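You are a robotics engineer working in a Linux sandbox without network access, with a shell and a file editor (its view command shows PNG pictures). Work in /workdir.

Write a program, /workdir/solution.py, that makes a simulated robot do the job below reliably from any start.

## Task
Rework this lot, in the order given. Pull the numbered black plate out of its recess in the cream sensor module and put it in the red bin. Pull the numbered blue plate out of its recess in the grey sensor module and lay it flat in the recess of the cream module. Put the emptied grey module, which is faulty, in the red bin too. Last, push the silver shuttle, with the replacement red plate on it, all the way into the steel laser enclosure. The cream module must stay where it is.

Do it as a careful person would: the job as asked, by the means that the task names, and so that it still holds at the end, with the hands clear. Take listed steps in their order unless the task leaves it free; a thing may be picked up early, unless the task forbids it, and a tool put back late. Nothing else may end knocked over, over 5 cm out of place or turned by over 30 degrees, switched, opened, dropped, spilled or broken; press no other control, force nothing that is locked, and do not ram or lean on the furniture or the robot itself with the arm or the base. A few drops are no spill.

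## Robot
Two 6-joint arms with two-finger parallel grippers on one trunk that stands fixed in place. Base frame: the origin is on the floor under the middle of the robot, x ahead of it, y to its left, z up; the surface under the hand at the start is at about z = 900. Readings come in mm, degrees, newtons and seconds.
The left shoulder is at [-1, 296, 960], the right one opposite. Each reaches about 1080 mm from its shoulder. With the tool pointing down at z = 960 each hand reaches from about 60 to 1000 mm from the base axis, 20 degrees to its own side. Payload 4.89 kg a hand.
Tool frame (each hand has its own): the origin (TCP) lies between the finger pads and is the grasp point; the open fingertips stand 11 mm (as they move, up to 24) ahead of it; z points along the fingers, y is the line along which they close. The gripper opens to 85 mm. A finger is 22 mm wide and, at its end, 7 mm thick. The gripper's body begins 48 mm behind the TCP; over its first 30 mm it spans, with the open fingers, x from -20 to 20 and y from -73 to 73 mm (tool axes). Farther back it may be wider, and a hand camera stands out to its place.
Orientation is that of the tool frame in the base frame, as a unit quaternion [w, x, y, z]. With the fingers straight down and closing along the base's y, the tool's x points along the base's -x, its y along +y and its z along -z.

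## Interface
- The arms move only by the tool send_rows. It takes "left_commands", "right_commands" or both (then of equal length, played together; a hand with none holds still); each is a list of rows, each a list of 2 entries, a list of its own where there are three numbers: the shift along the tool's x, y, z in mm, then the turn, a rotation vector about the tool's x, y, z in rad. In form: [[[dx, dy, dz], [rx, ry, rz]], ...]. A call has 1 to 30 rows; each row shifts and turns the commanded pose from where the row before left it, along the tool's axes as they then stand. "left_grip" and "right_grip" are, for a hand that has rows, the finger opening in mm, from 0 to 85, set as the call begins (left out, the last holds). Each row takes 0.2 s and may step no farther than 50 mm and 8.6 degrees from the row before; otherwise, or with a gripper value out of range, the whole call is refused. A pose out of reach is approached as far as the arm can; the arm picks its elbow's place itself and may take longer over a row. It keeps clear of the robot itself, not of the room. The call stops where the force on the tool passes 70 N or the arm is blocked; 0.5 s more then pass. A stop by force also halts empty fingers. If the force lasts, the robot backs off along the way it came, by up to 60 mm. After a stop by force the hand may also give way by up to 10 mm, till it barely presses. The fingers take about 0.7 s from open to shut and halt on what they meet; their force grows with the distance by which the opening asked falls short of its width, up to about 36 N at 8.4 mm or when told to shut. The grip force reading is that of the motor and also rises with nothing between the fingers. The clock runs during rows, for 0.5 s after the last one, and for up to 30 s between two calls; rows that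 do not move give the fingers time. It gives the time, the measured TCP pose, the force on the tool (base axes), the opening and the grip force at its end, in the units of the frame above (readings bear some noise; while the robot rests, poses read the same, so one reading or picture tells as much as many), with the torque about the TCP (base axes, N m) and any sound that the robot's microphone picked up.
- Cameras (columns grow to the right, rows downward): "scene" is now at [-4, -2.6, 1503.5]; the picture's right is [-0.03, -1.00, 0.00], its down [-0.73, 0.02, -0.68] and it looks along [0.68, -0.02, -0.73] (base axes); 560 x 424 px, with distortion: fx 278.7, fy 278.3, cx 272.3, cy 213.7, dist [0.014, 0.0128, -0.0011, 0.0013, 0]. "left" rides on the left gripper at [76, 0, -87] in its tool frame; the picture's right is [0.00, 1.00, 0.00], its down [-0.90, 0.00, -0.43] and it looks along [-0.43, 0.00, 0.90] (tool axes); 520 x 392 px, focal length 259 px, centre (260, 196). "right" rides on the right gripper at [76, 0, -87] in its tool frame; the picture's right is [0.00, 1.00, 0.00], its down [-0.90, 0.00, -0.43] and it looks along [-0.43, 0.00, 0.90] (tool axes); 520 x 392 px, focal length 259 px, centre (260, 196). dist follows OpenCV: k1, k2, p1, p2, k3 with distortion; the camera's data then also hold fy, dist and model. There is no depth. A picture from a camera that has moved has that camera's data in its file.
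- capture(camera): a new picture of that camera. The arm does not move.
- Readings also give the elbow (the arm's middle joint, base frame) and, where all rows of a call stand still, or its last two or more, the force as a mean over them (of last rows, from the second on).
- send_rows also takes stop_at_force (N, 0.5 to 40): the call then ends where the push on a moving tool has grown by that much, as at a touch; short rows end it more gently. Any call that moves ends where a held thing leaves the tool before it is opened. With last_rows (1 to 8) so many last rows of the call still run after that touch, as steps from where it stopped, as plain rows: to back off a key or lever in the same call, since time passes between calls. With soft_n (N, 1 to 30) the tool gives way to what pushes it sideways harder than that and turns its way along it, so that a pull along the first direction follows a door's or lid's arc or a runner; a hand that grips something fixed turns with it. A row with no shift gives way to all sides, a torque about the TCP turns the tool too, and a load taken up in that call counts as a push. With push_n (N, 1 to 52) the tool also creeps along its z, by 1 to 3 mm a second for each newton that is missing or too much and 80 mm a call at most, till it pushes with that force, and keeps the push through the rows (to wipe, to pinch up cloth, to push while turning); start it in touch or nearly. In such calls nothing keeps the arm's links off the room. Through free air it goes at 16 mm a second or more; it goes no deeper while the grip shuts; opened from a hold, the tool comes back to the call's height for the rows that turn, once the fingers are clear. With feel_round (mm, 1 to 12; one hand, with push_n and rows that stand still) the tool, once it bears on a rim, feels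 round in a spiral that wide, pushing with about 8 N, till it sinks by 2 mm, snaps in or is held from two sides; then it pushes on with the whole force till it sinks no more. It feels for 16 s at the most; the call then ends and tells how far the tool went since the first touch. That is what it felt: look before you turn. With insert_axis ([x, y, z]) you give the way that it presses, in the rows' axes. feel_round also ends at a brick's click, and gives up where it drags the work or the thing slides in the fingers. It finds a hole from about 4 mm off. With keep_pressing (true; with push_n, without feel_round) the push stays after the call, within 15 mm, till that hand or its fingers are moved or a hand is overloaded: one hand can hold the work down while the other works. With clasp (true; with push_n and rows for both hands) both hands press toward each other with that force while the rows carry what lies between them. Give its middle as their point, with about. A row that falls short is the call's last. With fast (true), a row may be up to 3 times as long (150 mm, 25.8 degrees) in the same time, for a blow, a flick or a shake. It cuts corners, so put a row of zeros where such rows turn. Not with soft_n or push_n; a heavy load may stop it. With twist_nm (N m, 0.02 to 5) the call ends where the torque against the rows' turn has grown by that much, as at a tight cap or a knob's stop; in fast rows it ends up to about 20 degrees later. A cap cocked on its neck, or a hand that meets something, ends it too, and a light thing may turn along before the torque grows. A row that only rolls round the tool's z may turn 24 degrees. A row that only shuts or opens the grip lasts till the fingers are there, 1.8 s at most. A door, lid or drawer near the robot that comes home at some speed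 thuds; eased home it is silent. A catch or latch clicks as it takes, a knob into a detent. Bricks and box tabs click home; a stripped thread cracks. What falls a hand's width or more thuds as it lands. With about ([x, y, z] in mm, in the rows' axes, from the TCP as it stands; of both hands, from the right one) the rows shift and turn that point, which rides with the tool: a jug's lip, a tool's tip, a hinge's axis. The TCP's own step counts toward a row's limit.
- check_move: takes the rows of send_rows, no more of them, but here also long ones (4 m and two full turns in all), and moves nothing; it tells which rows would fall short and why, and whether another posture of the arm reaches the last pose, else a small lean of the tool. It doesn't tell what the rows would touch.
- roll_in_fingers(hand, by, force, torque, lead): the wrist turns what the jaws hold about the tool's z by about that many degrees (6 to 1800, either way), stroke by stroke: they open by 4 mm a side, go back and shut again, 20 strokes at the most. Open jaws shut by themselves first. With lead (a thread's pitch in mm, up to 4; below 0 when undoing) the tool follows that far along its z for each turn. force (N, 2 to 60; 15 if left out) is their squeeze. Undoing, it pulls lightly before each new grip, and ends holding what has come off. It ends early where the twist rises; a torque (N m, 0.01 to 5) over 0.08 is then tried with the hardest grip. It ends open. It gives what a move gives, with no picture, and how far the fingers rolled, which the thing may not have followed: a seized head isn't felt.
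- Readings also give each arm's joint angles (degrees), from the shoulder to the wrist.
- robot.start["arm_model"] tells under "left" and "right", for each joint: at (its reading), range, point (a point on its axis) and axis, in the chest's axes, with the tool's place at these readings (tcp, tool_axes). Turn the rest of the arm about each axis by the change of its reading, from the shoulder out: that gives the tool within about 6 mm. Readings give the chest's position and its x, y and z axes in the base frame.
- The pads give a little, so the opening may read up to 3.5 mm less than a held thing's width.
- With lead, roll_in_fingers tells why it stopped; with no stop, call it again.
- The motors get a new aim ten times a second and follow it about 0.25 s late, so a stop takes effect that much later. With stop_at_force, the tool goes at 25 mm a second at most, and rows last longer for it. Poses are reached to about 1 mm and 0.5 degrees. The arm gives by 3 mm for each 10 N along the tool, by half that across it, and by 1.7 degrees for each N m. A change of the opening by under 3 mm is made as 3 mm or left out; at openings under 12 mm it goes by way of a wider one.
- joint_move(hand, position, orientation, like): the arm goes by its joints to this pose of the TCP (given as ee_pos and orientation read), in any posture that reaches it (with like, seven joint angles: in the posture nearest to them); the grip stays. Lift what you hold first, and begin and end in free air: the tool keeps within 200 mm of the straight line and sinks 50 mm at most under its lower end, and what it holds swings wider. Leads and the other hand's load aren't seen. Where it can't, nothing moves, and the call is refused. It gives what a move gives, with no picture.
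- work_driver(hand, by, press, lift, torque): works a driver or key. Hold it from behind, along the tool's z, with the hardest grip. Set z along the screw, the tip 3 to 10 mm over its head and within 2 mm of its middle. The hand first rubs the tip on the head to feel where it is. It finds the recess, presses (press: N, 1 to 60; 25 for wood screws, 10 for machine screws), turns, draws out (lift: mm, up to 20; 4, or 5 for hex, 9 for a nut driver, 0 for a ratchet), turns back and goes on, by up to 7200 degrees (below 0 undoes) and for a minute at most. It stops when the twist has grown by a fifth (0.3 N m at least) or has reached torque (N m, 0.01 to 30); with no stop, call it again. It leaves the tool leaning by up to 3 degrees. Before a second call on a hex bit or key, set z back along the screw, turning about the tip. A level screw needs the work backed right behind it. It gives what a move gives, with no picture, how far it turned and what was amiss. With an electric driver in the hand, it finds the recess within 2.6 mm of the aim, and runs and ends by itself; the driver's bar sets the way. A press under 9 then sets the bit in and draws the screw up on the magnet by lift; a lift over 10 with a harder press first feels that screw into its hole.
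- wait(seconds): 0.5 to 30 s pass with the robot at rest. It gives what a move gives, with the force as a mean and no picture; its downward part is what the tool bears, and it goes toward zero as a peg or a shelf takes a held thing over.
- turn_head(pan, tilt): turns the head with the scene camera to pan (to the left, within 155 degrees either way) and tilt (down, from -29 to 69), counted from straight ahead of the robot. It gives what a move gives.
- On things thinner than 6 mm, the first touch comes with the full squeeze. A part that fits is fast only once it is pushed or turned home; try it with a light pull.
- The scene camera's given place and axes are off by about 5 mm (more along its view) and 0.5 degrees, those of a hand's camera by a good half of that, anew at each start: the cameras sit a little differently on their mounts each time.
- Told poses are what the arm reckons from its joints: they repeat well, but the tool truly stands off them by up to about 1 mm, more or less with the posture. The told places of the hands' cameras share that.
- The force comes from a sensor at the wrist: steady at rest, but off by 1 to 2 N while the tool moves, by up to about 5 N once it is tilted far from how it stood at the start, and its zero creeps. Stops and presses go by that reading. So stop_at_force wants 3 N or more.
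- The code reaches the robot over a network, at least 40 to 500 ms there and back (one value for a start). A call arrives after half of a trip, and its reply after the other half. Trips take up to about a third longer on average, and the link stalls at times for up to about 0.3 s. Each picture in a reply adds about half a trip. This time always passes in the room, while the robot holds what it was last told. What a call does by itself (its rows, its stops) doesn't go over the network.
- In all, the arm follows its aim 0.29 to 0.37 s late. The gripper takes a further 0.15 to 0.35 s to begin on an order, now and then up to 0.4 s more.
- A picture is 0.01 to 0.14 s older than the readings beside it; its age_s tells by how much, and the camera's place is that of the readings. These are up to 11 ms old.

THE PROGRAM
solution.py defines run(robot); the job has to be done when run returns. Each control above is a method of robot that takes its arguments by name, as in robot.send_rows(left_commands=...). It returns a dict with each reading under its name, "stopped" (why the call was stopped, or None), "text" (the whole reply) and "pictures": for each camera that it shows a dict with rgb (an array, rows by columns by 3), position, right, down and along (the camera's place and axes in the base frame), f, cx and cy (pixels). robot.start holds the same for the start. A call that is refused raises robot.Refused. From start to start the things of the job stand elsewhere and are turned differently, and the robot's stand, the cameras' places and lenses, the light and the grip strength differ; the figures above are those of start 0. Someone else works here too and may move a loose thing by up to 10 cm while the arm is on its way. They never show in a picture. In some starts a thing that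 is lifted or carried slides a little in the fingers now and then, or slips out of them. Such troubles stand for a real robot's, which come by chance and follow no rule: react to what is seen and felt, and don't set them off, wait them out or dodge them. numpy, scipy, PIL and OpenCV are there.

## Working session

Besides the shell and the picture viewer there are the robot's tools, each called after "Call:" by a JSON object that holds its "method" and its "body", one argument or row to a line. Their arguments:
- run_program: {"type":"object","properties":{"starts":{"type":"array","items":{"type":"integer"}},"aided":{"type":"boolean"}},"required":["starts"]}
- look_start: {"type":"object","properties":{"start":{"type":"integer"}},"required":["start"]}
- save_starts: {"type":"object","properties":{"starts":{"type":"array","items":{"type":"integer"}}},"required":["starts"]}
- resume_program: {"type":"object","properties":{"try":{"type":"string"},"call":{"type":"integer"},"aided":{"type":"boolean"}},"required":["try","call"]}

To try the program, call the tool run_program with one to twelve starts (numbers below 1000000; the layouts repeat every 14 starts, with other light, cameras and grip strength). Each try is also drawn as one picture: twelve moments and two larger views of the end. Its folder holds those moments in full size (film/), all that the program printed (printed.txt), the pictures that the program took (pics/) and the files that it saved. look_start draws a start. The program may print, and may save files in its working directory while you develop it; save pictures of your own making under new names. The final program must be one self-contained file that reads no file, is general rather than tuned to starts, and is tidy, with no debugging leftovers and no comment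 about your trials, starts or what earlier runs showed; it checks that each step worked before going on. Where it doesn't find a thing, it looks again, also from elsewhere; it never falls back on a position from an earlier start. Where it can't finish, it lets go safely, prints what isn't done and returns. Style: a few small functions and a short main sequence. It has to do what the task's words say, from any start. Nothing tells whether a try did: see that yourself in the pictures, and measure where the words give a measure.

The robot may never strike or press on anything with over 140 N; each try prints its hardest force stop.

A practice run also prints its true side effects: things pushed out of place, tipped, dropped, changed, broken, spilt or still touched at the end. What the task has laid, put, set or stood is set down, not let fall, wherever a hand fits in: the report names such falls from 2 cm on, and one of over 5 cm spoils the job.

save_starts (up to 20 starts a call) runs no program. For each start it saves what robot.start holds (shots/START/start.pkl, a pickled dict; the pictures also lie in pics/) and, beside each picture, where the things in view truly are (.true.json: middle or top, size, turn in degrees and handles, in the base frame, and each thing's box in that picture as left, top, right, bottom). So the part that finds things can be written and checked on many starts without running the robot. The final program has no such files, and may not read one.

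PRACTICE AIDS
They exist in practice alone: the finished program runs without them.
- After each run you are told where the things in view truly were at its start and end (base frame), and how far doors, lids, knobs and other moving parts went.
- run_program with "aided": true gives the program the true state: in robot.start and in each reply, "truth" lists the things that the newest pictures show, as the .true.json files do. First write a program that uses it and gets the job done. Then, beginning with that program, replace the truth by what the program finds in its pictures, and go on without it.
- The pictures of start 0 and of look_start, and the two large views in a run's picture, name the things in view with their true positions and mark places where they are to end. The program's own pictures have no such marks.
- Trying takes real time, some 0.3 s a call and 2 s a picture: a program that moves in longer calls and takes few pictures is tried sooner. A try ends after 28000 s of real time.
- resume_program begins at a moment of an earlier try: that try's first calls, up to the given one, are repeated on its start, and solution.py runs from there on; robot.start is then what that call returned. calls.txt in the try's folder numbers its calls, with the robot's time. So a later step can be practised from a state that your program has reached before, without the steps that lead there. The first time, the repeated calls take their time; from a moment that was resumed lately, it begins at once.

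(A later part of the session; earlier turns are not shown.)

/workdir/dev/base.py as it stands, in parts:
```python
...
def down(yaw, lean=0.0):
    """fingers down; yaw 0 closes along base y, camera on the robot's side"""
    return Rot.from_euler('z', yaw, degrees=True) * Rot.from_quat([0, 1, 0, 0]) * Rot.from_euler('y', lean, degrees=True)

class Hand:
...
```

Call:
{"method": "run_program", "body": {
  "starts": [0,1,2,3,4,5],
  "aided": true
}}

```text
start 0: the program ran to its end; ended at 34 s after 27 calls; force stops 0; side effects: none; picture: runs/010_start0/film.png
truly, at the start (base frame, mm): marked plate middle [425.0, 201.0, 923.0], turned -90.0 degrees; reject bin middle [748.0, 214.0, 945.0], turned -176.0 degrees; marked plate middle [590.0, -20.0, 925.0], turned -90.0 degrees; recess of the cream module top [425.0, 201.0, 922.0], turned -90.0 degrees; sensor module middle [590.0, -20.0, 913.0], turned -90.0 degrees; marking shuttle middle [611.0, -284.0, 948.0], slid to 150.0 (shut 0.0, open 150.0); sensor module middle [425.0, 201.0, 911.0], turned -90.0 degrees; laser shutter middle [614.0, -381.0, 1098.0], slid to 99.2 (shut 0.0, open 100.0); blank plate middle [610.0, -320.0, 955.0], turned -90.0 degrees
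truly, at the end (base frame, mm): marked plate middle [422.0, 200.0, 923.0], turned -88.0 degrees; reject bin middle [748.0, 214.0, 945.0], turned -176.0 degrees; marked plate middle [590.0, -20.0, 925.0], turned -90.0 degrees; recess of the cream module top [425.0, 201.0, 922.0], turned -90.0 degrees; sensor module middle [590.0, -20.0, 913.0], turned -90.0 degrees; marking shuttle middle [611.0, -284.0, 948.0], slid to 150.0 (shut 0.0, open 150.0); sensor module middle [425.0, 201.0, 911.0], turned -90.0 degrees; right lid screw of the cream module middle [425.0, 137.0, 928.0], turned to 0.0 degrees (shut 0.0, open 1800.0); left lid screw of the cream module middle [425.0, 265.0, 928.0], turned to 0.0 degrees (shut 0.0, open 1800.0); blue slotted tray middle [597.0, 517.0, 930.0], turned -90.0 degrees; black feed box middle [679.0, 537.0, 935.0], turned -90.0 degrees; laser shutter middle [614.0, -381.0, 1098.0], slid to 99.2 (shut 0.0, open 100.0)
truly, parts that move: marking shuttle slides from 0 (shut) to 150 (open) mm: 150 at the start, 150 to 150 on the way, 150 at the end; laser shutter slides from 0 (shut) to 100 (open) mm: 99.2 at the start, 99.2 to 99.2 on the way, 99.2 at the end; left lid screw of the cream module turns from 0 (shut) to 1800 (open) degrees: 0 at the start, 0 to 0 on the way, 0 at the end; right lid screw of the cream module turns from 0 (shut) to 1800 (open) degrees: 0 at the start, 0 to 0 on the way, 0 at the end; right lid screw of the grey module turns from 0 (shut) to 1800 (open) degrees: 0 at the start, 0 to 0 on the way, 0 at the end

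start 1: the program ran to its end; ended at 155 s after 109 calls; force stops 0; side effects: none; picture: runs/010_start1/film.png
truly, at the start (base frame, mm): marked plate middle [425.0, 251.0, 923.0], turned -90.0 degrees; reject bin middle [756.0, 272.0, 945.0], turned -64.0 degrees; marked plate middle [590.0, 30.0, 925.0], turned -90.0 degrees; recess of the cream module top [425.0, 251.0, 922.0], turned -90.0 degrees; sensor module middle [590.0, 30.0, 913.0], turned -90.0 degrees; marking shuttle middle [611.0, -234.0, 948.0], slid to 150.0 (shut 0.0, open 150.0); sensor module middle [425.0, 251.0, 911.0], turned -90.0 degrees; laser shutter middle [614.0, -331.0, 1098.0], slid to 99.2 (shut 0.0, open 100.0); blank plate middle [610.0, -270.0, 955.0], turned -90.0 degrees; right lid screw of the cream module middle [425.0, 187.0, 928.0], turned to 0.0 degrees (shut 0.0, open 1800.0)
truly, at the end (base frame, mm): marked plate middle [757.0, 273.0, 905.0], turned -64.0 degrees; reject bin middle [756.0, 272.0, 945.0], turned -64.0 degrees; marked plate middle [425.0, 250.0, 923.0], turned -90.0 degrees; recess of the cream module top [425.0, 251.0, 922.0], turned -90.0 degrees; sensor module middle [756.0, 272.0, 920.0], turned 25.0 degrees; marking shuttle middle [611.0, -384.0, 948.0], slid to -0.0 (shut 0.0, open 150.0); sensor module middle [425.0, 251.0, 911.0], turned -90.0 degrees; laser shutter middle [614.0, -331.0, 1098.0], slid to 99.2 (shut 0.0, open 100.0); electric screwdriver middle [875.0, -19.0, 1102.0], turned -90.0 degrees
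truly, parts that move: marking shuttle slides from 0 (shut) to 150 (open) mm: 150 at the start, -0 to 150 on the way, -0 at the end; laser shutter slides from 0 (shut) to 100 (open) mm: 99.2 at the start, 99.2 to 99.2 on the way, 99.2 at the end; right lid screw of the cream module turns from 0 (shut) to 1800 (open) degrees: 0 at the start, 0 to 0 on the way, 0 at the end; left lid screw of the cream module turns from 0 (shut) to 1800 (open) degrees: 0 at the start, 0 to 0 on the way, 0 at the end; right lid screw of the grey module turns from 0 (shut) to 1800 (open) degrees: 0 at the start, 0 to 0 on the way, 0 at the end; left lid screw of the grey module turns from 0 (shut) to 1800 (open) degrees: 0 at the start, 0 to 0 on the way, 0 at the end

start 2: the program ran to its end; ended at 189 s after 109 calls; force stops 0; side effects: none; picture: runs/010_start2/film.png
truly, at the start (base frame, mm): marked plate middle [425.0, 251.0, 923.0], turned -90.0 degrees; reject bin middle [727.0, 149.0, 945.0], turned 176.0 degrees; marked plate middle [590.0, 30.0, 925.0], turned -90.0 degrees; recess of the cream module top [425.0, 251.0, 922.0], turned -90.0 degrees; sensor module middle [590.0, 30.0, 913.0], turned -90.0 degrees; marking shuttle middle [611.0, -234.0, 948.0], slid to 150.0 (shut 0.0, open 150.0); sensor module middle [425.0, 251.0, 911.0], turned -90.0 degrees; laser shutter middle [614.0, -331.0, 1098.0], slid to 99.2 (shut 0.0, open 100.0); blank plate middle [610.0, -270.0, 955.0], turned -90.0 degrees
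truly, at the end (base frame, mm): reject bin middle [727.0, 149.0, 945.0], turned 176.0 degrees; marked plate middle [426.0, 252.0, 923.0], turned -90.0 degrees; recess of the cream module top [425.0, 251.0, 922.0], turned -90.0 degrees; sensor module middle [727.0, 149.0, 920.0], turned -94.0 degrees; marking shuttle middle [611.0, -384.0, 948.0], slid to -0.0 (shut 0.0, open 150.0); sensor module middle [425.0, 251.0, 911.0], turned -90.0 degrees; laser shutter middle [614.0, -331.0, 1098.0], slid to 99.2 (shut 0.0, open 100.0); electric screwdriver middle [875.0, -19.0, 1102.0], turned -90.0 degrees
truly, parts that move: marking shuttle slides from 0 (shut) to 150 (open) mm: 150 at the start, -0 to 150 on the way, -0 at the end; laser shutter slides from 0 (shut) to 100 (open) mm: 99.2 at the start, 99.2 to 99.2 on the way, 99.2 at the end; right lid screw of the cream module turns from 0 (shut) to 1800 (open) degrees: 0 at the start, 0 to 0 on the way, 0 at the end; left lid screw of the cream module turns from 0 (shut) to 1800 (open) degrees: 0 at the start, 0 to 0 on the way, 0 at the end; right lid screw of the grey module turns from 0 (shut) to 1800 (open) degrees: 0 at the start, 0 to 0 on the way, 0 at the end; left lid screw of the grey module turns from 0 (shut) to 1800 (open) degrees: 0 at the start, 0 to 0 on the way, 0 at the end

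start 3: the program ran to its end; ended at 155 s after 109 calls; force stops 0; side effects: none; picture: runs/010_start3/film.png
truly, at the start (base frame, mm): marked plate middle [425.0, 251.0, 923.0], turned -90.0 degrees; reject bin middle [785.0, 136.0, 945.0], turned 19.0 degrees; marked plate middle [590.0, 30.0, 925.0], turned -90.0 degrees; recess of the cream module top [425.0, 251.0, 922.0], turned -90.0 degrees; sensor module middle [590.0, 30.0, 913.0], turned -90.0 degrees; marking shuttle middle [611.0, -234.0, 948.0], slid to 150.0 (shut 0.0, open 150.0); sensor module middle [425.0, 251.0, 911.0], turned -90.0 degrees; laser shutter middle [614.0, -331.0, 1098.0], slid to 99.2 (shut 0.0, open 100.0); blank plate middle [610.0, -270.0, 955.0], turned -90.0 degrees
truly, at the end (base frame, mm): reject bin middle [785.0, 136.0, 945.0], turned 19.0 degrees; marked plate middle [425.0, 251.0, 923.0], turned -89.0 degrees; recess of the cream module top [425.0, 251.0, 922.0], turned -90.0 degrees; sensor module middle [785.0, 137.0, 920.0], turned -72.0 degrees; marking shuttle middle [611.0, -384.0, 948.0], slid to -0.0 (shut 0.0, open 150.0); sensor module middle [425.0, 251.0, 911.0], turned -90.0 degrees; laser shutter middle [614.0, -331.0, 1098.0], slid to 99.2 (shut 0.0, open 100.0); electric screwdriver middle [875.0, -19.0, 1102.0], turned -90.0 degrees
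truly, parts that move: marking shuttle slides from 0 (shut) to 150 (open) mm: 150 at the start, -0 to 150 on the way, -0 at the end; laser shutter slides from 0 (shut) to 100 (open) mm: 99.2 at the start, 99.2 to 99.2 on the way, 99.2 at the end; right lid screw of the cream module turns from 0 (shut) to 1800 (open) degrees: 0 at the start, 0 to 0 on the way, 0 at the end; left lid screw of the cream module turns from 0 (shut) to 1800 (open) degrees: 0 at the start, 0 to 0 on the way, 0 at the end; right lid screw of the grey module turns from 0 (shut) to 1800 (open) degrees: 0 at the start, 0 to 0 on the way, 0 at the end; left lid screw of the grey module turns from 0 (shut) to 1800 (open) degrees: 0 at the start, 0 to 0 on the way, 0 at the end

start 4: the program ran to its end; ended at 85 s after 65 calls; force stops 0; side effects: none; picture: runs/010_start4/film.png
truly, at the start (base frame, mm): marked plate middle [425.0, 251.0, 923.0], turned -90.0 degrees; reject bin middle [737.0, 283.0, 945.0], turned -80.0 degrees; marked plate middle [590.0, 30.0, 925.0], turned -90.0 degrees; recess of the cream module top [425.0, 251.0, 922.0], turned -90.0 degrees; sensor module middle [590.0, 30.0, 913.0], turned -90.0 degrees; marking shuttle middle [611.0, -234.0, 948.0], slid to 150.0 (shut 0.0, open 150.0); sensor module middle [425.0, 251.0, 911.0], turned -90.0 degrees; laser shutter middle [614.0, -331.0, 1098.0], slid to 99.2 (shut 0.0, open 100.0)
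truly, at the end (base frame, mm): marked plate middle [737.0, 284.0, 905.0], turned -80.0 degrees; reject bin middle [737.0, 283.0, 945.0], turned -80.0 degrees; marked plate middle [584.0, 29.0, 925.0], turned -90.0 degrees; recess of the cream module top [425.0, 251.0, 922.0], turned -90.0 degrees; sensor module middle [590.0, 30.0, 913.0], turned -90.0 degrees; marking shuttle middle [611.0, -234.0, 948.0], slid to 150.0 (shut 0.0, open 150.0); sensor module middle [425.0, 251.0, 911.0], turned -90.0 degrees; right lid screw of the cream module middle [425.0, 187.0, 928.0], turned to 0.0 degrees (shut 0.0, open 1800.0); left lid screw of the cream module middle [425.0, 315.0, 928.0], turned to 0.0 degrees (shut 0.0, open 1800.0); blue slotted tray middle [597.0, 567.0, 930.0], turned -90.0 degrees; laser shutter middle [614.0, -331.0, 1098.0], slid to 99.2 (shut 0.0, open 100.0); black feed box middle [679.0, 587.0, 935.0], turned -90.0 degrees
truly, parts that move: marking shuttle slides from 0 (shut) to 150 (open) mm: 150 at the start, 150 to 150 on the way, 150 at the end; laser shutter slides from 0 (shut) to 100 (open) mm: 99.2 at the start, 99.2 to 99.2 on the way, 99.2 at the end; right lid screw of the cream module turns from 0 (shut) to 1800 (open) degrees: 0 at the start, 0 to 0 on the way, 0 at the end; left lid screw of the cream module turns from 0 (shut) to 1800 (open) degrees: 0 at the start, 0 to 0 on the way, 0 at the end; right lid screw of the grey module turns from 0 (shut) to 1800 (open) degrees: 0 at the start, 0 to 0 on the way, 0 at the end; left lid screw of the grey module turns from 0 (shut) to 1800 (open) degrees: 0 at the start, 0 to 0 on the way, 0 at the end

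start 5: the program ran to its end; ended at 168 s after 110 calls; force stops 0; side effects: none; picture: runs/010_start5/film.png
truly, at the start (base frame, mm): marked plate middle [425.0, 201.0, 923.0], turned -90.0 degrees; reject bin middle [730.0, 235.0, 945.0], turned 58.0 degrees; marked plate middle [590.0, -20.0, 925.0], turned -90.0 degrees; recess of the cream module top [425.0, 201.0, 922.0], turned -90.0 degrees; sensor module middle [590.0, -20.0, 913.0], turned -90.0 degrees; marking shuttle middle [611.0, -284.0, 948.0], slid to 150.0 (shut 0.0, open 150.0); sensor module middle [425.0, 201.0, 911.0], turned -90.0 degrees; laser shutter middle [614.0, -381.0, 1098.0], slid to 99.2 (shut 0.0, open 100.0); blank plate middle [610.0, -320.0, 955.0], turned -90.0 degrees; right lid screw of the cream module middle [425.0, 137.0, 928.0], turned to 0.0 degrees (shut 0.0, open 1800.0)
truly, at the end (base frame, mm): reject bin middle [730.0, 235.0, 945.0], turned 58.0 degrees; marked plate middle [424.0, 201.0, 923.0], turned -90.0 degrees; recess of the cream module top [425.0, 201.0, 922.0], turned -90.0 degrees; sensor module middle [731.0, 235.0, 920.0], turned -31.0 degrees; marking shuttle middle [611.0, -434.0, 948.0], slid to -0.0 (shut 0.0, open 150.0); sensor module middle [425.0, 201.0, 911.0], turned -90.0 degrees; laser shutter middle [614.0, -381.0, 1098.0], slid to 99.2 (shut 0.0, open 100.0)
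truly, parts that move: marking shuttle slides from 0 (shut) to 150 (open) mm: 150 at the start, -0 to 150 on the way, -0 at the end; laser shutter slides from 0 (shut) to 100 (open) mm: 99.2 at the start, 99.2 to 99.2 on the way, 99.2 at the end; right lid screw of the cream module turns from 0 (shut) to 1800 (open) degrees: 0 at the start, 0 to 0 on the way, 0 at the end; left lid screw of the cream module turns from 0 (shut) to 1800 (open) degrees: 0 at the start, 0 to 0 on the way, 0 at the end; right lid screw of the grey module turns from 0 (shut) to 1800 (open) degrees: 0 at the start, 0 to 0 on the way, 0 at the end; left lid screw of the grey module turns from 0 (shut) to 1800 (open) degrees: 0 at the start, 0 to 0 on the way, 0 at the end
```

```bash
cd /workdir; for d in $(ls -d runs/010*); do echo $d; grep -v "^push \[" $d/log.txt | tr -s ' ' | tr '\n' ';' | sed 's/in hand //g; s/\.0,/,/g'; echo; grep "^push \[" $d/log.txt | tail -2; done
```

```text
runs/010_start0
seat 0.2;rock 50.0 [0.4 0.7 4.8]; STOP stopped in row 2 (left hand): the held thing left the tool; the commanded pose is now the measured one [424.9 200.6 956. ] 39.2 33.5; black held [-1. -3. 33.] tilt 0 gap 39.2; lost [-1. -3. 33.] tilt 0 gap 39.2;
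runs/010_start1
seat 0.0;rock 49.9 [-0.2 0.5 8.5]; black held [ 1. 0. 16.] tilt 5 gap 49.9; black up [ 0. 1. 15.] tilt 4 gap 49.9; bin black [ 1. 0. 16.] tilt 4 gap 49.9;in bin black [756.9 272.6 925.1] [0.2 0.1 0.1] 49.9; in bin black [ 0. 0. 15.] tilt 4 gap 49.9; lies [757, 273, 905.0] 0 bin [756, 272, 945.0];seat 0.1;rock 49.9 [0.7 0.1 7.6]; blue held [ 1. -0. 15.] tilt 4 gap 49.9; blue high [ 1. 0. 15.] tilt 4 gap 49.9; blue hover [ 0. 0. 15.] tilt 4 gap 49.9;laid [424.9 249.4 943. ] 49.9; moved blue [425, 250, 939.0] -90.0 -> [425, 250, 923.0] -90.0 0 t 93.9; lies [425, 250, 923.0] 0 [425, 251, 911.0]; moved left lid screw of the grey module [590, 94, 930.0] None -> [591, 94, 1036.0] None None t 106.4; moved right lid screw of the grey module [590, -34, 930.0] None -> [591, -34, 1036.0] None None t 106.4; grey up [-0. -1. 18.] tilt 0 gap 54.0; moved left lid screw of the grey module [591, 94, 1036.0] None -> [700, 244, 1042.0] None None t 110.2; moved right lid screw of the grey module [591, -34, 1036.0] None -> [815, 299, 1042.0] None None t 110.2; bin grey [ 0. -0. 19.] tilt 1 gap 54.0;in bin grey [755.6 272.2 939.4] [-0.2 0.3 0.8] 54.0; moved left lid screw of the grey module [700, 244, 1042.0] None -> [698, 245, 937.0] None None t 116.2; moved right lid screw of the grey module [815, 299, 1042.0] None -> [814, 300, 937.0] None None t 116.2; in bin grey [-0. -0. 18.] tilt 1 gap 54.0; lies [756, 272, 920.0] 0 bin [756, 272, 945.0];push0 [-0.2 15. 19.5] [-0.6 1.4 -0.2]; moved marking shuttle [611, -234, 948.0] None -> [611, -384, 948.0] None None t 152.2; moved blank plate [610, -270, 955.0] -90.0 -> [610, -420, 955.0] -90.0 0 t 152.2;shuttle -0.0;
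push [   0.2 -119.    19.6] [-0.4  0.7  0.5] []
push [  -0.9 -126.6   19.9] [-0.4  2.   0.3] ['heard: click']
runs/010_start2
seat 0.0;rock 49.9 [0.4 0.2 3.8]; black held [-1. -0. 14.] tilt 1 gap 49.9; black up [-1. 0. 14.] tilt 1 gap 49.9; bin black [-1. 1. 14.] tilt 1 gap 49.9;in bin black [727.6 149.8 925. ] [0.5 0.5 1. ] 49.9; in bin black [-1. 0. 14.] tilt 1 gap 49.9; lies [729, 150, 905.0] 0 bin [727, 149, 945.0];seat -0.0;rock 49.9 [1.4 0.4 2.9]; blue held [-1. 0. 14.] tilt 2 gap 49.9; blue high [-1. 0. 14.] tilt 1 gap 49.9; blue hover [-1. 0. 14.] tilt 1 gap 49.9;laid [426. 252. 942.9] 49.9; moved blue [426, 251, 940.0] -90.0 -> [426, 252, 923.0] -90.0 0 t 117.9; lies [426, 252, 923.0] 0 [425, 251, 911.0]; moved left lid screw of the grey module [589, 94, 930.0] None -> [590, 94, 1038.0] None None t 133.4; moved right lid screw of the grey module [588, -34, 930.0] None -> [590, -34, 1038.0] None None t 133.4; grey up [-0. 0. 18.] tilt 0 gap 53.9; moved left lid screw of the grey module [590, 94, 1038.0] None -> [732, 212, 1044.0] None None t 136.7; moved right lid screw of the grey module [590, -34, 1038.0] None -> [722, 84, 1043.0] None None t 136.7; bin grey [-0. -0. 19.] tilt 0 gap 53.9;in bin grey [727.3 149.4 939.3] [ 0.9 0.5 -0.2] 53.9; moved left lid screw of the grey module [732, 212, 1044.0] None -> [732, 213, 937.0] None None t 144.2; moved right lid screw of the grey module [722, 84, 1043.0] None -> [723, 85, 936.0] None None t 144.2; in bin grey [-0. -0. 19.] tilt 0 gap 53.9; lies [727, 149, 920.0] 0 bin [727, 149, 945.0];push0 [-0.5 15.2 20.4] [ 0.9 1.4 -0.7]; moved marking shuttle [611, -234, 948.0] None -> [611, -384, 948.0] None None t 185.4; moved blank plate [610, -270, 955.0] -90.0 -> [610, -420, 955.0] -90.0 0 t 185.4;shuttle -0.0;
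push [  -0.7 -118.4   19.9] [ 0.2  1.3 -0.7] []
push [  -1.1 -126.6   20.7] [ 0.3  1.7 -0.4] ['heard: click']
runs/010_start3
seat -0.2;rock 50.0 [ 0.9 -0.2 5.8]; black held [ 0. 0. 15.] tilt 2 gap 50.0; black up [ 0. 0. 14.] tilt 2 gap 50.0; bin black [-0. 0. 16.] tilt 2 gap 50.0;in bin black [785.6 135.6 925.1] [ 0. -0.1 1.5] 50.0; in bin black [ 0. 1. 15.] tilt 2 gap 50.0; lies [785, 136, 905.0] 0 bin [785, 136, 945.0];seat 0.1;rock 50.0 [-0.5 -0.1 6.3]; blue held [-1. -0. 15.] tilt 2 gap 50.0; blue high [-1. -0. 15.] tilt 1 gap 50.0; blue hover [-1. -1. 14.] tilt 1 gap 50.0;laid [425.8 251.9 943.2] 50.0; moved blue [425, 251, 940.0] -90.0 -> [425, 251, 923.0] -89.0 0 t 95.6; lies [425, 251, 923.0] 0 [425, 251, 911.0]; moved left lid screw of the grey module [589, 94, 930.0] None -> [589, 94, 1038.0] None None t 108.3; moved right lid screw of the grey module [589, -34, 930.0] None -> [589, -34, 1038.0] None None t 108.3; grey up [-0. 0. 19.] tilt 0 gap 54.1; moved left lid screw of the grey module [589, 94, 1038.0] None -> [766, 196, 1044.0] None None t 111.0; moved right lid screw of the grey module [589, -34, 1038.0] None -> [806, 74, 1043.0] None None t 111.0; bin grey [ 0. 1. 19.] tilt 0 gap 54.1;in bin grey [785.3 136.2 939.1] [ 0.2 -0.2 -1.1] 54.1; moved left lid screw of the grey module [766, 196, 1044.0] None -> [765, 197, 937.0] None None t 117.2; moved right lid screw of the grey module [806, 74, 1043.0] None -> [806, 76, 937.0] None None t 117.2; in bin grey [-0. -0. 18.] tilt 0 gap 54.1; lies [785, 137, 920.0] 0 bin [785, 136, 945.0];push0 [-0.3 15.7 20.1] [0.1 1.4 0.1]; moved marking shuttle [611, -234, 948.0] None -> [611, -384, 948.0] None None t 152.3; moved blank plate [610, -270, 955.0] -90.0 -> [610, -420, 955.0] -90.0 0 t 152.3;shuttle -0.0;
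push [  -1.1 -117.8   20.3] [0.8 1.1 0.5] []
push [  -1.2 -126.6   20.3] [0.2 2.2 0.3] ['heard: click']
runs/010_start4
seat 0.4;rock 50.0 [0.2 0. 6.8]; black held [ 0. -0. 15.] tilt 3 gap 50.0; black up [ 0. -0. 15.] tilt 3 gap 50.0; bin black [ 1. -0. 19.] tilt 0 gap 50.0;in bin black [736.7 283.3 924.9] [ 0.9 -0.1 0.5] 50.0; in bin black [ 1. 0. 19.] tilt 0 gap 50.0; lies [737, 284, 905.0] 0 bin [737, 283, 945.0];seat 0.2;rock 50.0 [1.4 0.1 5.6]; blue held [-1. 0. 15.] tilt 2 gap 50.0; STOP stopped in row 4 (left hand): the held thing left the tool; the commanded pose is now the measured one [ 590.7 29.6 1009.9] 39.2 80.0; blue high [-221. 160. 85.] tilt 0 gap 40.4; lost [-221. 160. 85.] tilt 0 gap 40.4;
runs/010_start5
seat 0.2;rock 49.9 [-0.1 -0.4 5.5]; black held [-1. -0. 15.] tilt 3 gap 49.9; black up [ 0. 0. 14.] tilt 3 gap 49.9; bin black [ 0. -0. 15.] tilt 3 gap 49.9;in bin black [730. 235.2 925. ] [-0.4 -0.4 0.1] 49.9; in bin black [ 0. -0. 15.] tilt 3 gap 49.9; lies [730, 235, 905.0] 0 bin [730, 235, 945.0];seat 0.0;rock 49.9 [ 0.1 -0.1 7.6]; blue held [ 1. -0. 15.] tilt 4 gap 49.9; blue high [ 1. 1. 16.] tilt 4 gap 49.9; blue hover [ 1. -0. 16.] tilt 4 gap 49.9;laid [424.4 200.1 943. ] 49.9; moved blue [424, 201, 938.0] -90.0 -> [424, 201, 923.0] -90.0 0 t 105.0; lies [424, 201, 923.0] 0 [425, 201, 911.0]; moved left lid screw of the grey module [590, 44, 930.0] None -> [590, 44, 1038.0] None None t 118.3; moved right lid screw of the grey module [590, -84, 930.0] None -> [590, -84, 1037.0] None None t 118.3; grey up [ 0. 0. 19.] tilt 0 gap 53.9; moved left lid screw of the grey module [590, 44, 1038.0] None -> [674, 269, 1042.0] None None t 121.9; moved right lid screw of the grey module [590, -84, 1037.0] None -> [783, 202, 1042.0] None None t 121.9; bin grey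 [-0. -0. 19.] tilt 0 gap 53.9;in bin grey [731.1 235.1 939.9] [-0.6 0.8 -1.9] 53.9; moved left lid screw of the grey module [674, 269, 1042.0] None -> [677, 269, 937.0] None None t 128.2; moved right lid screw of the grey module [783, 202, 1042.0] None -> [785, 201, 937.0] None None t 128.2; in bin grey [ 0. -0. 19.] tilt 0 gap 53.9; lies [731, 235, 920.0] 0 bin [730, 235, 945.0];push0 [-0.1 15.6 20.3] [ 0. 1.4 -1.6]; moved marking shuttle [611, -284, 948.0] None -> [611, -434, 948.0] None None t 164.9; moved blank plate [610, -320, 955.0] -90.0 -> [610, -470, 955.0] -90.0 0 t 164.9;shuttle -0.0;
push [  -1.  -126.4   21.1] [-2.1  8.9  1. ] ['heard: click']
push [  -1.  -126.4   21.1] [-3.2 15.4  0.6] []
```

```bash
cd /workdir; cp solution.py dev/aided1.py; cat dev/base.py > solution.py; cat >> solution.py <<'EOF'
Z = np.array([0, 0, 1.])
def run(robot):
    L, R = Hand(robot, 'left'), Hand(robot, 'right')
    log = open('log.txt', 'w')
    def go(p, Rr=None, **kw):
        L.cp, L.cr = L.pos.copy(), L.rot
        r = L.go(p, Rr, **kw)
        if r['stopped'] and 'as was asked' not in r['stopped']: out.append(f"STOP({r['stopped'][30:55]} z{L.pos[2]:.0f})")
    def mod(p):
        T = robot.capture(camera='left')['truth']
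        return min([t for t in T if t['name'] == 'sensor module'], key=lambda t: np.hypot(*(np.array(t['centre'][:2]) - p[:2])))
    def inhand():
        t = mod(L.pos); d = L.rot.inv().apply(t['centre'] - L.pos)
        out.append(f"{d[0]:.0f},{d[2]:.0f},t{t['tilt']},g{L.gap:.0f}")
    out = []
    R.go([230, -320, 1280], down(0)); go([470, 130, 1230], down(0))
    T = robot.capture(camera='left')['truth']
    c = np.array(max(t['centre'] for t in T if t['name'] == 'sensor module'), float)
    for k in range(4):
        go([c[0], c[1], 1020], down(-90), grip=75); t = mod(c); c = np.array(t['centre'], float); out = [f"at {c} {t['yaw']} t{t['tilt']}"]
        if t['tilt'] > 5: break
        yaw = (t['yaw'] + 150) % 180 - 150
        go([c[0], c[1], 980], down(yaw)); go([c[0], c[1], 924], step=10); go(L.pos, grip=40, still=4)
        for d in ([0, 0, 25], [0, 0, 80], [-70, 0, 0], [70, 0, 0], [0, 0, -80]):
            go(L.pos + d, step=20); inhand()
            if L.gap < 48: break
        if L.gap > 48: L.go(L.cp - Z * 30, step=3, stop_at_force=3)
        go(L.pos, grip=70, still=3); go([*L.pos[:2], 1020])
        print(' | '.join(out), file=log, flush=True)
EOF
```

```text
(no output)
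```

Call:
{"method": "run_program", "body": {
  "starts": [0,4,7,8,9,10],
  "aided": true
}}

```text
start 0: the program ran to its end; ended at 90 s after 75 calls; force stops 0; side effects: none; picture: runs/011_start0/film.png
truly, at the start (base frame, mm): marked plate middle [425.0, 201.0, 923.0], turned -90.0 degrees; reject bin middle [748.0, 214.0, 945.0], turned -176.0 degrees; marked plate middle [590.0, -20.0, 925.0], turned -90.0 degrees; recess of the cream module top [425.0, 201.0, 922.0], turned -90.0 degrees; sensor module middle [590.0, -20.0, 913.0], turned -90.0 degrees; marking shuttle middle [611.0, -284.0, 948.0], slid to 150.0 (shut 0.0, open 150.0); sensor module middle [425.0, 201.0, 911.0], turned -90.0 degrees; laser shutter middle [614.0, -381.0, 1098.0], slid to 99.2 (shut 0.0, open 100.0); blank plate middle [610.0, -320.0, 955.0], turned -90.0 degrees
truly, at the end (base frame, mm): marked plate middle [425.0, 201.0, 923.0], turned -90.0 degrees; reject bin middle [748.0, 214.0, 945.0], turned -176.0 degrees; marked plate middle [590.0, -21.0, 925.0], turned -90.0 degrees; recess of the cream module top [425.0, 201.0, 922.0], turned -90.0 degrees; sensor module middle [590.0, -21.0, 913.0], turned -90.0 degrees; marking shuttle middle [611.0, -284.0, 948.0], slid to 150.0 (shut 0.0, open 150.0); sensor module middle [425.0, 201.0, 911.0], turned -90.0 degrees; left lid screw of the grey module middle [590.0, 43.0, 930.0], turned to 0.0 degrees (shut 0.0, open 1800.0); right lid screw of the grey module middle [590.0, -85.0, 930.0], turned to 0.0 degrees (shut 0.0, open 1800.0); blank plate middle [610.0, -320.0, 955.0], turned -90.0 degrees; electric screwdriver middle [875.0, -69.0, 1102.0], turned -90.0 degrees; laser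 shutter middle [614.0, -381.0, 1098.0], slid to 99.2 (shut 0.0, open 100.0)
truly, parts that move: marking shuttle slides from 0 (shut) to 150 (open) mm: 150 at the start, 150 to 150 on the way, 150 at the end; laser shutter slides from 0 (shut) to 100 (open) mm: 99.2 at the start, 99.2 to 99.2 on the way, 99.2 at the end; left lid screw of the cream module turns from 0 (shut) to 1800 (open) degrees: 0 at the start, 0 to 0 on the way, 0 at the end; left lid screw of the grey module turns from 0 (shut) to 1800 (open) degrees: 0 at the start, 0 to 0 on the way, 0 at the end; right lid screw of the grey module turns from 0 (shut) to 1800 (open) degrees: 0 at the start, 0 to 0 on the way, 0 at the end

start 4: the program ran to its end; ended at 90 s after 75 calls; force stops 0; side effects: none; picture: runs/011_start4/film.png
truly, at the start (base frame, mm): marked plate middle [425.0, 251.0, 923.0], turned -90.0 degrees; reject bin middle [737.0, 283.0, 945.0], turned -80.0 degrees; marked plate middle [590.0, 30.0, 925.0], turned -90.0 degrees; recess of the cream module top [425.0, 251.0, 922.0], turned -90.0 degrees; sensor module middle [590.0, 30.0, 913.0], turned -90.0 degrees; marking shuttle middle [611.0, -234.0, 948.0], slid to 150.0 (shut 0.0, open 150.0); sensor module middle [425.0, 251.0, 911.0], turned -90.0 degrees; laser shutter middle [614.0, -331.0, 1098.0], slid to 99.2 (shut 0.0, open 100.0)
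truly, at the end (base frame, mm): marked plate middle [425.0, 251.0, 923.0], turned -90.0 degrees; reject bin middle [737.0, 283.0, 945.0], turned -80.0 degrees; marked plate middle [591.0, 31.0, 925.0], turned -90.0 degrees; recess of the cream module top [425.0, 251.0, 922.0], turned -90.0 degrees; sensor module middle [591.0, 31.0, 913.0], turned -90.0 degrees; marking shuttle middle [611.0, -234.0, 948.0], slid to 150.0 (shut 0.0, open 150.0); sensor module middle [425.0, 251.0, 911.0], turned -90.0 degrees; right lid screw of the grey module middle [591.0, -33.0, 930.0], turned to 0.0 degrees (shut 0.0, open 1800.0); left lid screw of the grey module middle [591.0, 95.0, 930.0], turned to 0.0 degrees (shut 0.0, open 1800.0); blank plate middle [610.0, -270.0, 955.0], turned -90.0 degrees; electric screwdriver middle [875.0, -19.0, 1102.0], turned -90.0 degrees; laser shutter middle [614.0, -331.0, 1098.0], slid to 99.2 (shut 0.0, open 100.0)
truly, parts that move: marking shuttle slides from 0 (shut) to 150 (open) mm: 150 at the start, 150 to 150 on the way, 150 at the end; laser shutter slides from 0 (shut) to 100 (open) mm: 99.2 at the start, 99.2 to 99.2 on the way, 99.2 at the end; right lid screw of the cream module turns from 0 (shut) to 1800 (open) degrees: 0 at the start, 0 to 0 on the way, 0 at the end; left lid screw of the cream module turns from 0 (shut) to 1800 (open) degrees: 0 at the start, 0 to 0 on the way, 0 at the end; right lid screw of the grey module turns from 0 (shut) to 1800 (open) degrees: 0 at the start, 0 to 0 on the way, 0 at the end; left lid screw of the grey module turns from 0 (shut) to 1800 (open) degrees: 0 at the start, 0 to 0 on the way, 0 at the end

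start 7: the program ran to its end; ended at 97 s after 75 calls; force stops 0; side effects: none; picture: runs/011_start7/film.png
truly, at the start (base frame, mm): marked plate middle [475.0, 301.0, 923.0], turned -90.0 degrees; reject bin middle [702.0, 280.0, 945.0], turned 167.0 degrees; marked plate middle [640.0, 80.0, 925.0], turned -90.0 degrees; recess of the cream module top [475.0, 301.0, 922.0], turned -90.0 degrees; sensor module middle [640.0, 80.0, 913.0], turned -90.0 degrees; marking shuttle middle [661.0, -184.0, 948.0], slid to 150.0 (shut 0.0, open 150.0); sensor module middle [475.0, 301.0, 911.0], turned -90.0 degrees; laser shutter middle [664.0, -281.0, 1098.0], slid to 99.2 (shut 0.0, open 100.0); right lid screw of the cream module middle [475.0, 237.0, 928.0], turned to 0.0 degrees (shut 0.0, open 1800.0); blank plate middle [660.0, -220.0, 955.0], turned -90.0 degrees
truly, at the end (base frame, mm): marked plate middle [475.0, 301.0, 923.0], turned -90.0 degrees; reject bin middle [702.0, 280.0, 945.0], turned 167.0 degrees; marked plate middle [639.0, 80.0, 925.0], turned -90.0 degrees; recess of the cream module top [475.0, 301.0, 922.0], turned -90.0 degrees; sensor module middle [639.0, 80.0, 913.0], turned -90.0 degrees; marking shuttle middle [661.0, -184.0, 948.0], slid to 150.0 (shut 0.0, open 150.0); sensor module middle [475.0, 301.0, 911.0], turned -90.0 degrees; left lid screw of the grey module middle [639.0, 144.0, 930.0], turned to 0.0 degrees (shut 0.0, open 1800.0); right lid screw of the grey module middle [639.0, 16.0, 930.0], turned to 0.0 degrees (shut 0.0, open 1800.0); blank plate middle [660.0, -220.0, 955.0], turned -90.0 degrees; electric screwdriver middle [925.0, 31.0, 1102.0], turned -90.0 degrees; laser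 shutter middle [664.0, -281.0, 1098.0], slid to 99.2 (shut 0.0, open 100.0)
truly, parts that move: marking shuttle slides from 0 (shut) to 150 (open) mm: 150 at the start, 150 to 150 on the way, 150 at the end; laser shutter slides from 0 (shut) to 100 (open) mm: 99.2 at the start, 99.2 to 99.2 on the way, 99.2 at the end; right lid screw of the cream module turns from 0 (shut) to 1800 (open) degrees: 0 at the start, 0 to 0 on the way, 0 at the end; left lid screw of the cream module turns from 0 (shut) to 1800 (open) degrees: 0 at the start, 0 to 0 on the way, 0 at the end; right lid screw of the grey module turns from 0 (shut) to 1800 (open) degrees: 0 at the start, 0 to 0 on the way, 0 at the end; left lid screw of the grey module turns from 0 (shut) to 1800 (open) degrees: 0 at the start, 0 to 0 on the way, 0 at the end

start 8: the program ran to its end; ended at 97 s after 75 calls; force stops 0; side effects: none; picture: runs/011_start8/film.png
truly, at the start (base frame, mm): marked plate middle [425.0, 251.0, 923.0], turned -90.0 degrees; reject bin middle [619.0, 240.0, 945.0], turned -41.0 degrees; marked plate middle [590.0, 30.0, 925.0], turned -90.0 degrees; recess of the cream module top [425.0, 251.0, 922.0], turned -90.0 degrees; sensor module middle [590.0, 30.0, 913.0], turned -90.0 degrees; marking shuttle middle [611.0, -234.0, 948.0], slid to 150.0 (shut 0.0, open 150.0); sensor module middle [425.0, 251.0, 911.0], turned -90.0 degrees; laser shutter middle [614.0, -331.0, 1098.0], slid to 99.2 (shut 0.0, open 100.0); right lid screw of the cream module middle [425.0, 187.0, 928.0], turned to 0.0 degrees (shut 0.0, open 1800.0); left lid screw of the cream module middle [425.0, 315.0, 928.0], turned to 0.0 degrees (shut 0.0, open 1800.0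); blank plate middle [610.0, -270.0, 955.0], turned -90.0 degrees; right lid screw of the grey module middle [590.0, -34.0, 930.0], turned to 0.0 degrees (shut 0.0, open 1800.0); electric screwdriver middle [875.0, -19.0, 1102.0], turned -90.0 degrees
truly, at the end (base frame, mm): marked plate middle [425.0, 251.0, 923.0], turned -90.0 degrees; reject bin middle [619.0, 240.0, 945.0], turned -41.0 degrees; marked plate middle [591.0, 31.0, 925.0], turned -90.0 degrees; recess of the cream module top [425.0, 251.0, 922.0], turned -90.0 degrees; sensor module middle [591.0, 31.0, 913.0], turned -90.0 degrees; marking shuttle middle [611.0, -234.0, 948.0], slid to 150.0 (shut 0.0, open 150.0); sensor module middle [425.0, 251.0, 911.0], turned -90.0 degrees; left lid screw of the grey module middle [591.0, 95.0, 930.0], turned to 0.0 degrees (shut 0.0, open 1800.0); right lid screw of the grey module middle [591.0, -33.0, 930.0], turned to 0.0 degrees (shut 0.0, open 1800.0); blank plate middle [610.0, -270.0, 955.0], turned -90.0 degrees; electric screwdriver middle [875.0, -19.0, 1102.0], turned -90.0 degrees; laser shutter middle [614.0, -331.0, 1098.0], slid to 99.2 (shut 0.0, open 100.0)
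truly, parts that move: marking shuttle slides from 0 (shut) to 150 (open) mm: 150 at the start, 150 to 150 on the way, 150 at the end; laser shutter slides from 0 (shut) to 100 (open) mm: 99.2 at the start, 99.2 to 99.2 on the way, 99.2 at the end; right lid screw of the cream module turns from 0 (shut) to 1800 (open) degrees: 0 at the start, 0 to 0 on the way, 0 at the end; left lid screw of the cream module turns from 0 (shut) to 1800 (open) degrees: 0 at the start, 0 to 0 on the way, 0 at the end; right lid screw of the grey module turns from 0 (shut) to 1800 (open) degrees: 0 at the start, 0 to 0 on the way, 0 at the end; left lid screw of the grey module turns from 0 (shut) to 1800 (open) degrees: 0 at the start, 0 to 0 on the way, 0 at the end

start 9: the program ran to its end; ended at 86 s after 75 calls; force stops 0; side effects: none; picture: runs/011_start9/film.png
truly, at the start (base frame, mm): marked plate middle [425.0, 251.0, 923.0], turned -90.0 degrees; reject bin middle [633.0, 259.0, 945.0], turned -103.0 degrees; marked plate middle [590.0, 30.0, 925.0], turned -90.0 degrees; recess of the cream module top [425.0, 251.0, 922.0], turned -90.0 degrees; sensor module middle [590.0, 30.0, 913.0], turned -90.0 degrees; marking shuttle middle [611.0, -234.0, 948.0], slid to 150.0 (shut 0.0, open 150.0); sensor module middle [425.0, 251.0, 911.0], turned -90.0 degrees; laser shutter middle [614.0, -331.0, 1098.0], slid to 99.2 (shut 0.0, open 100.0); blank plate middle [610.0, -270.0, 955.0], turned -90.0 degrees
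truly, at the end (base frame, mm): marked plate middle [425.0, 251.0, 923.0], turned -90.0 degrees; reject bin middle [633.0, 259.0, 945.0], turned -103.0 degrees; marked plate middle [595.0, 29.0, 925.0], turned -90.0 degrees; recess of the cream module top [425.0, 251.0, 922.0], turned -90.0 degrees; sensor module middle [595.0, 29.0, 913.0], turned -90.0 degrees; marking shuttle middle [611.0, -234.0, 948.0], slid to 150.0 (shut 0.0, open 150.0); sensor module middle [425.0, 251.0, 911.0], turned -90.0 degrees; left lid screw of the grey module middle [595.0, 93.0, 930.0], turned to 0.0 degrees (shut 0.0, open 1800.0); right lid screw of the grey module middle [595.0, -35.0, 930.0], turned to 0.0 degrees (shut 0.0, open 1800.0); blank plate middle [610.0, -270.0, 955.0], turned -90.0 degrees; electric screwdriver middle [875.0, -19.0, 1102.0], turned -90.0 degrees; laser shutter middle [614.0, -331.0, 1098.0], slid to 99.2 (shut 0.0, open 100.0)
truly, parts that move: marking shuttle slides from 0 (shut) to 150 (open) mm: 150 at the start, 150 to 150 on the way, 150 at the end; laser shutter slides from 0 (shut) to 100 (open) mm: 99.2 at the start, 99.2 to 99.2 on the way, 99.2 at the end; right lid screw of the cream module turns from 0 (shut) to 1800 (open) degrees: 0 at the start, 0 to 0 on the way, 0 at the end; left lid screw of the cream module turns from 0 (shut) to 1800 (open) degrees: 0 at the start, 0 to 0 on the way, 0 at the end; left lid screw of the grey module turns from 0 (shut) to 1800 (open) degrees: 0 at the start, 0 to 0 on the way, 0 at the end; right lid screw of the grey module turns from 0 (shut) to 1800 (open) degrees: 0 at the start, 0 to 0 on the way, 0 at the end

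start 10: the program ran to its end; ended at 83 s after 66 calls; force stops 0; side effects: none; picture: runs/011_start10/film.png
truly, at the start (base frame, mm): marked plate middle [425.0, 251.0, 923.0], turned -90.0 degrees; reject bin middle [740.0, 219.0, 945.0], turned 103.0 degrees; marked plate middle [590.0, 30.0, 925.0], turned -90.0 degrees; recess of the cream module top [425.0, 251.0, 922.0], turned -90.0 degrees; sensor module middle [590.0, 30.0, 913.0], turned -90.0 degrees; marking shuttle middle [611.0, -234.0, 948.0], slid to 150.0 (shut 0.0, open 150.0); sensor module middle [425.0, 251.0, 911.0], turned -90.0 degrees; laser shutter middle [614.0, -331.0, 1098.0], slid to 99.2 (shut 0.0, open 100.0); blank plate middle [610.0, -270.0, 955.0], turned -90.0 degrees
truly, at the end (base frame, mm): marked plate middle [425.0, 251.0, 923.0], turned -90.0 degrees; reject bin middle [740.0, 219.0, 945.0], turned 103.0 degrees; marked plate middle [592.0, 30.0, 925.0], turned -89.0 degrees; recess of the cream module top [425.0, 251.0, 922.0], turned -90.0 degrees; sensor module middle [590.0, 30.0, 913.0], turned -89.0 degrees; marking shuttle middle [611.0, -234.0, 948.0], slid to 150.0 (shut 0.0, open 150.0); sensor module middle [425.0, 251.0, 911.0], turned -90.0 degrees; left lid screw of the grey module middle [589.0, 94.0, 930.0], turned to 0.0 degrees (shut 0.0, open 1800.0); right lid screw of the grey module middle [591.0, -34.0, 930.0], turned to 0.0 degrees (shut 0.0, open 1800.0); blank plate middle [610.0, -270.0, 955.0], turned -90.0 degrees; electric screwdriver middle [875.0, -19.0, 1102.0], turned -90.0 degrees; laser shutter middle [614.0, -331.0, 1098.0], slid to 99.2 (shut 0.0, open 100.0)
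truly, parts that move: marking shuttle slides from 0 (shut) to 150 (open) mm: 150 at the start, 150 to 150 on the way, 150 at the end; laser shutter slides from 0 (shut) to 100 (open) mm: 99.2 at the start, 99.2 to 99.2 on the way, 99.2 at the end; right lid screw of the cream module turns from 0 (shut) to 1800 (open) degrees: 0 at the start, 0 to 0 on the way, 0 at the end; left lid screw of the cream module turns from 0 (shut) to 1800 (open) degrees: 0 at the start, 0 to 0 on the way, 0 at the end; left lid screw of the grey module turns from 0 (shut) to 1800 (open) degrees: 0 at the start, 0 to 0 on the way, 0 at the end; right lid screw of the grey module turns from 0 (shut) to 1800 (open) degrees: 0 at the start, 0 to 0 on the way, 0 at the end
```

```bash
cd /workdir; for d in $(ls -d runs/011*); do echo $d; cat $d/log.txt; done
```

```text
runs/011_start0
at [590. -20. 913.] -90.0 t0 | 0,11,t0,g54 | -0,10,t0,g54 | 0,10,t0,g54 | 1,11,t0,g54 | -1,11,t0,g54
at [590. -20. 913.] -90.0 t0 | 0,11,t0,g54 | 0,10,t0,g54 | -0,10,t0,g54 | -0,10,t0,g54 | -0,10,t0,g54
at [590. -21. 913.] -90.0 t0 | 0,11,t0,g54 | 0,10,t0,g54 | 0,11,t0,g54 | 0,11,t0,g54 | -0,11,t0,g54
at [590. -20. 913.] -90.0 t0 | -1,10,t0,g54 | -1,11,t0,g54 | -1,11,t0,g54 | -1,10,t0,g54 | -1,10,t0,g54
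runs/011_start10
at [590.  30. 913.] -90.0 t0 | STOP(the held thing left the t z950) | -0,37,t0,g40
at [591.  30. 913.] -89.0 t0 | -0,9,t0,g54 | -0,15,t0,g54 | 0,15,t0,g54 | -0,15,t0,g54 | -0,16,t0,g54
at [591.  30. 913.] -89.0 t0 | -0,11,t0,g54 | 1,11,t0,g54 | 1,10,t0,g54 | 0,11,t0,g54 | 1,11,t0,g54
at [591.  30. 913.] -89.0 t0 | -0,10,t0,g54 | -0,11,t0,g54 | 0,11,t0,g54 | -0,11,t0,g54 | 0,11,t0,g54
runs/011_start4
at [590.  30. 913.] -90.0 t0 | -1,10,t0,g54 | -1,10,t0,g54 | -1,11,t0,g54 | -1,11,t0,g54 | -1,10,t0,g54
at [590.  30. 913.] -90.0 t0 | -0,10,t0,g54 | 0,10,t0,g54 | 0,9,t0,g54 | -0,9,t0,g54 | -0,9,t0,g54
at [590.  31. 913.] -90.0 t0 | 0,10,t0,g54 | 0,10,t0,g54 | -0,10,t0,g54 | 0,10,t0,g54 | 0,10,t0,g54
at [590.  31. 913.] -90.0 t0 | 1,11,t0,g54 | 0,11,t0,g54 | 0,11,t0,g54 | 0,15,t0,g54 | 0,15,t0,g54
runs/011_start7
at [640.  80. 913.] -90.0 t0 | 0,11,t0,g54 | 0,12,t0,g54 | -0,11,t0,g54 | 0,11,t0,g54 | 1,12,t0,g54
at [640.  80. 913.] -90.0 t0 | -0,10,t0,g54 | -0,10,t0,g54 | -1,10,t0,g54 | -1,11,t0,g54 | -0,10,t0,g54
at [640.  79. 913.] -90.0 t0 | 0,11,t0,g54 | 1,11,t0,g54 | 0,11,t0,g54 | 0,11,t0,g54 | 1,11,t0,g54
at [639.  79. 913.] -90.0 t0 | -0,11,t0,g54 | -1,11,t0,g54 | 0,12,t0,g54 | 0,11,t0,g54 | 1,12,t0,g54
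runs/011_start8
at [590.  30. 913.] -90.0 t0 | -0,10,t0,g54 | -1,11,t0,g54 | -1,10,t0,g54 | -1,10,t0,g54 | -1,9,t0,g54
at [591.  30. 913.] -90.0 t0 | 1,10,t0,g54 | 1,10,t0,g54 | 0,11,t0,g54 | 1,10,t0,g54 | 1,10,t0,g54
at [591.  31. 913.] -90.0 t0 | -1,11,t0,g54 | -1,11,t0,g54 | -1,11,t0,g54 | -0,12,t0,g54 | -0,11,t0,g54
at [591.  31. 913.] -90.0 t0 | 1,11,t0,g54 | 0,11,t0,g54 | -0,11,t0,g54 | 0,11,t0,g54 | 0,10,t0,g54
runs/011_start9
at [590.  30. 913.] -90.0 t0 | -0,10,t0,g54 | -0,9,t0,g54 | -1,10,t0,g54 | -0,10,t0,g54 | -1,11,t0,g54
at [592.  29. 913.] -90.0 t0 | -0,11,t0,g54 | -0,11,t0,g54 | -1,11,t0,g54 | -0,11,t0,g54 | 0,11,t0,g54
at [594.  29. 913.] -90.0 t0 | -0,10,t0,g54 | -0,10,t0,g54 | 0,11,t0,g54 | -0,11,t1,g54 | -0,11,t0,g54
at [594.  29. 913.] -90.0 t0 | 1,10,t0,g54 | 0,10,t0,g54 | 0,10,t0,g54 | 1,10,t0,g54 | 1,10,t0,g54
```

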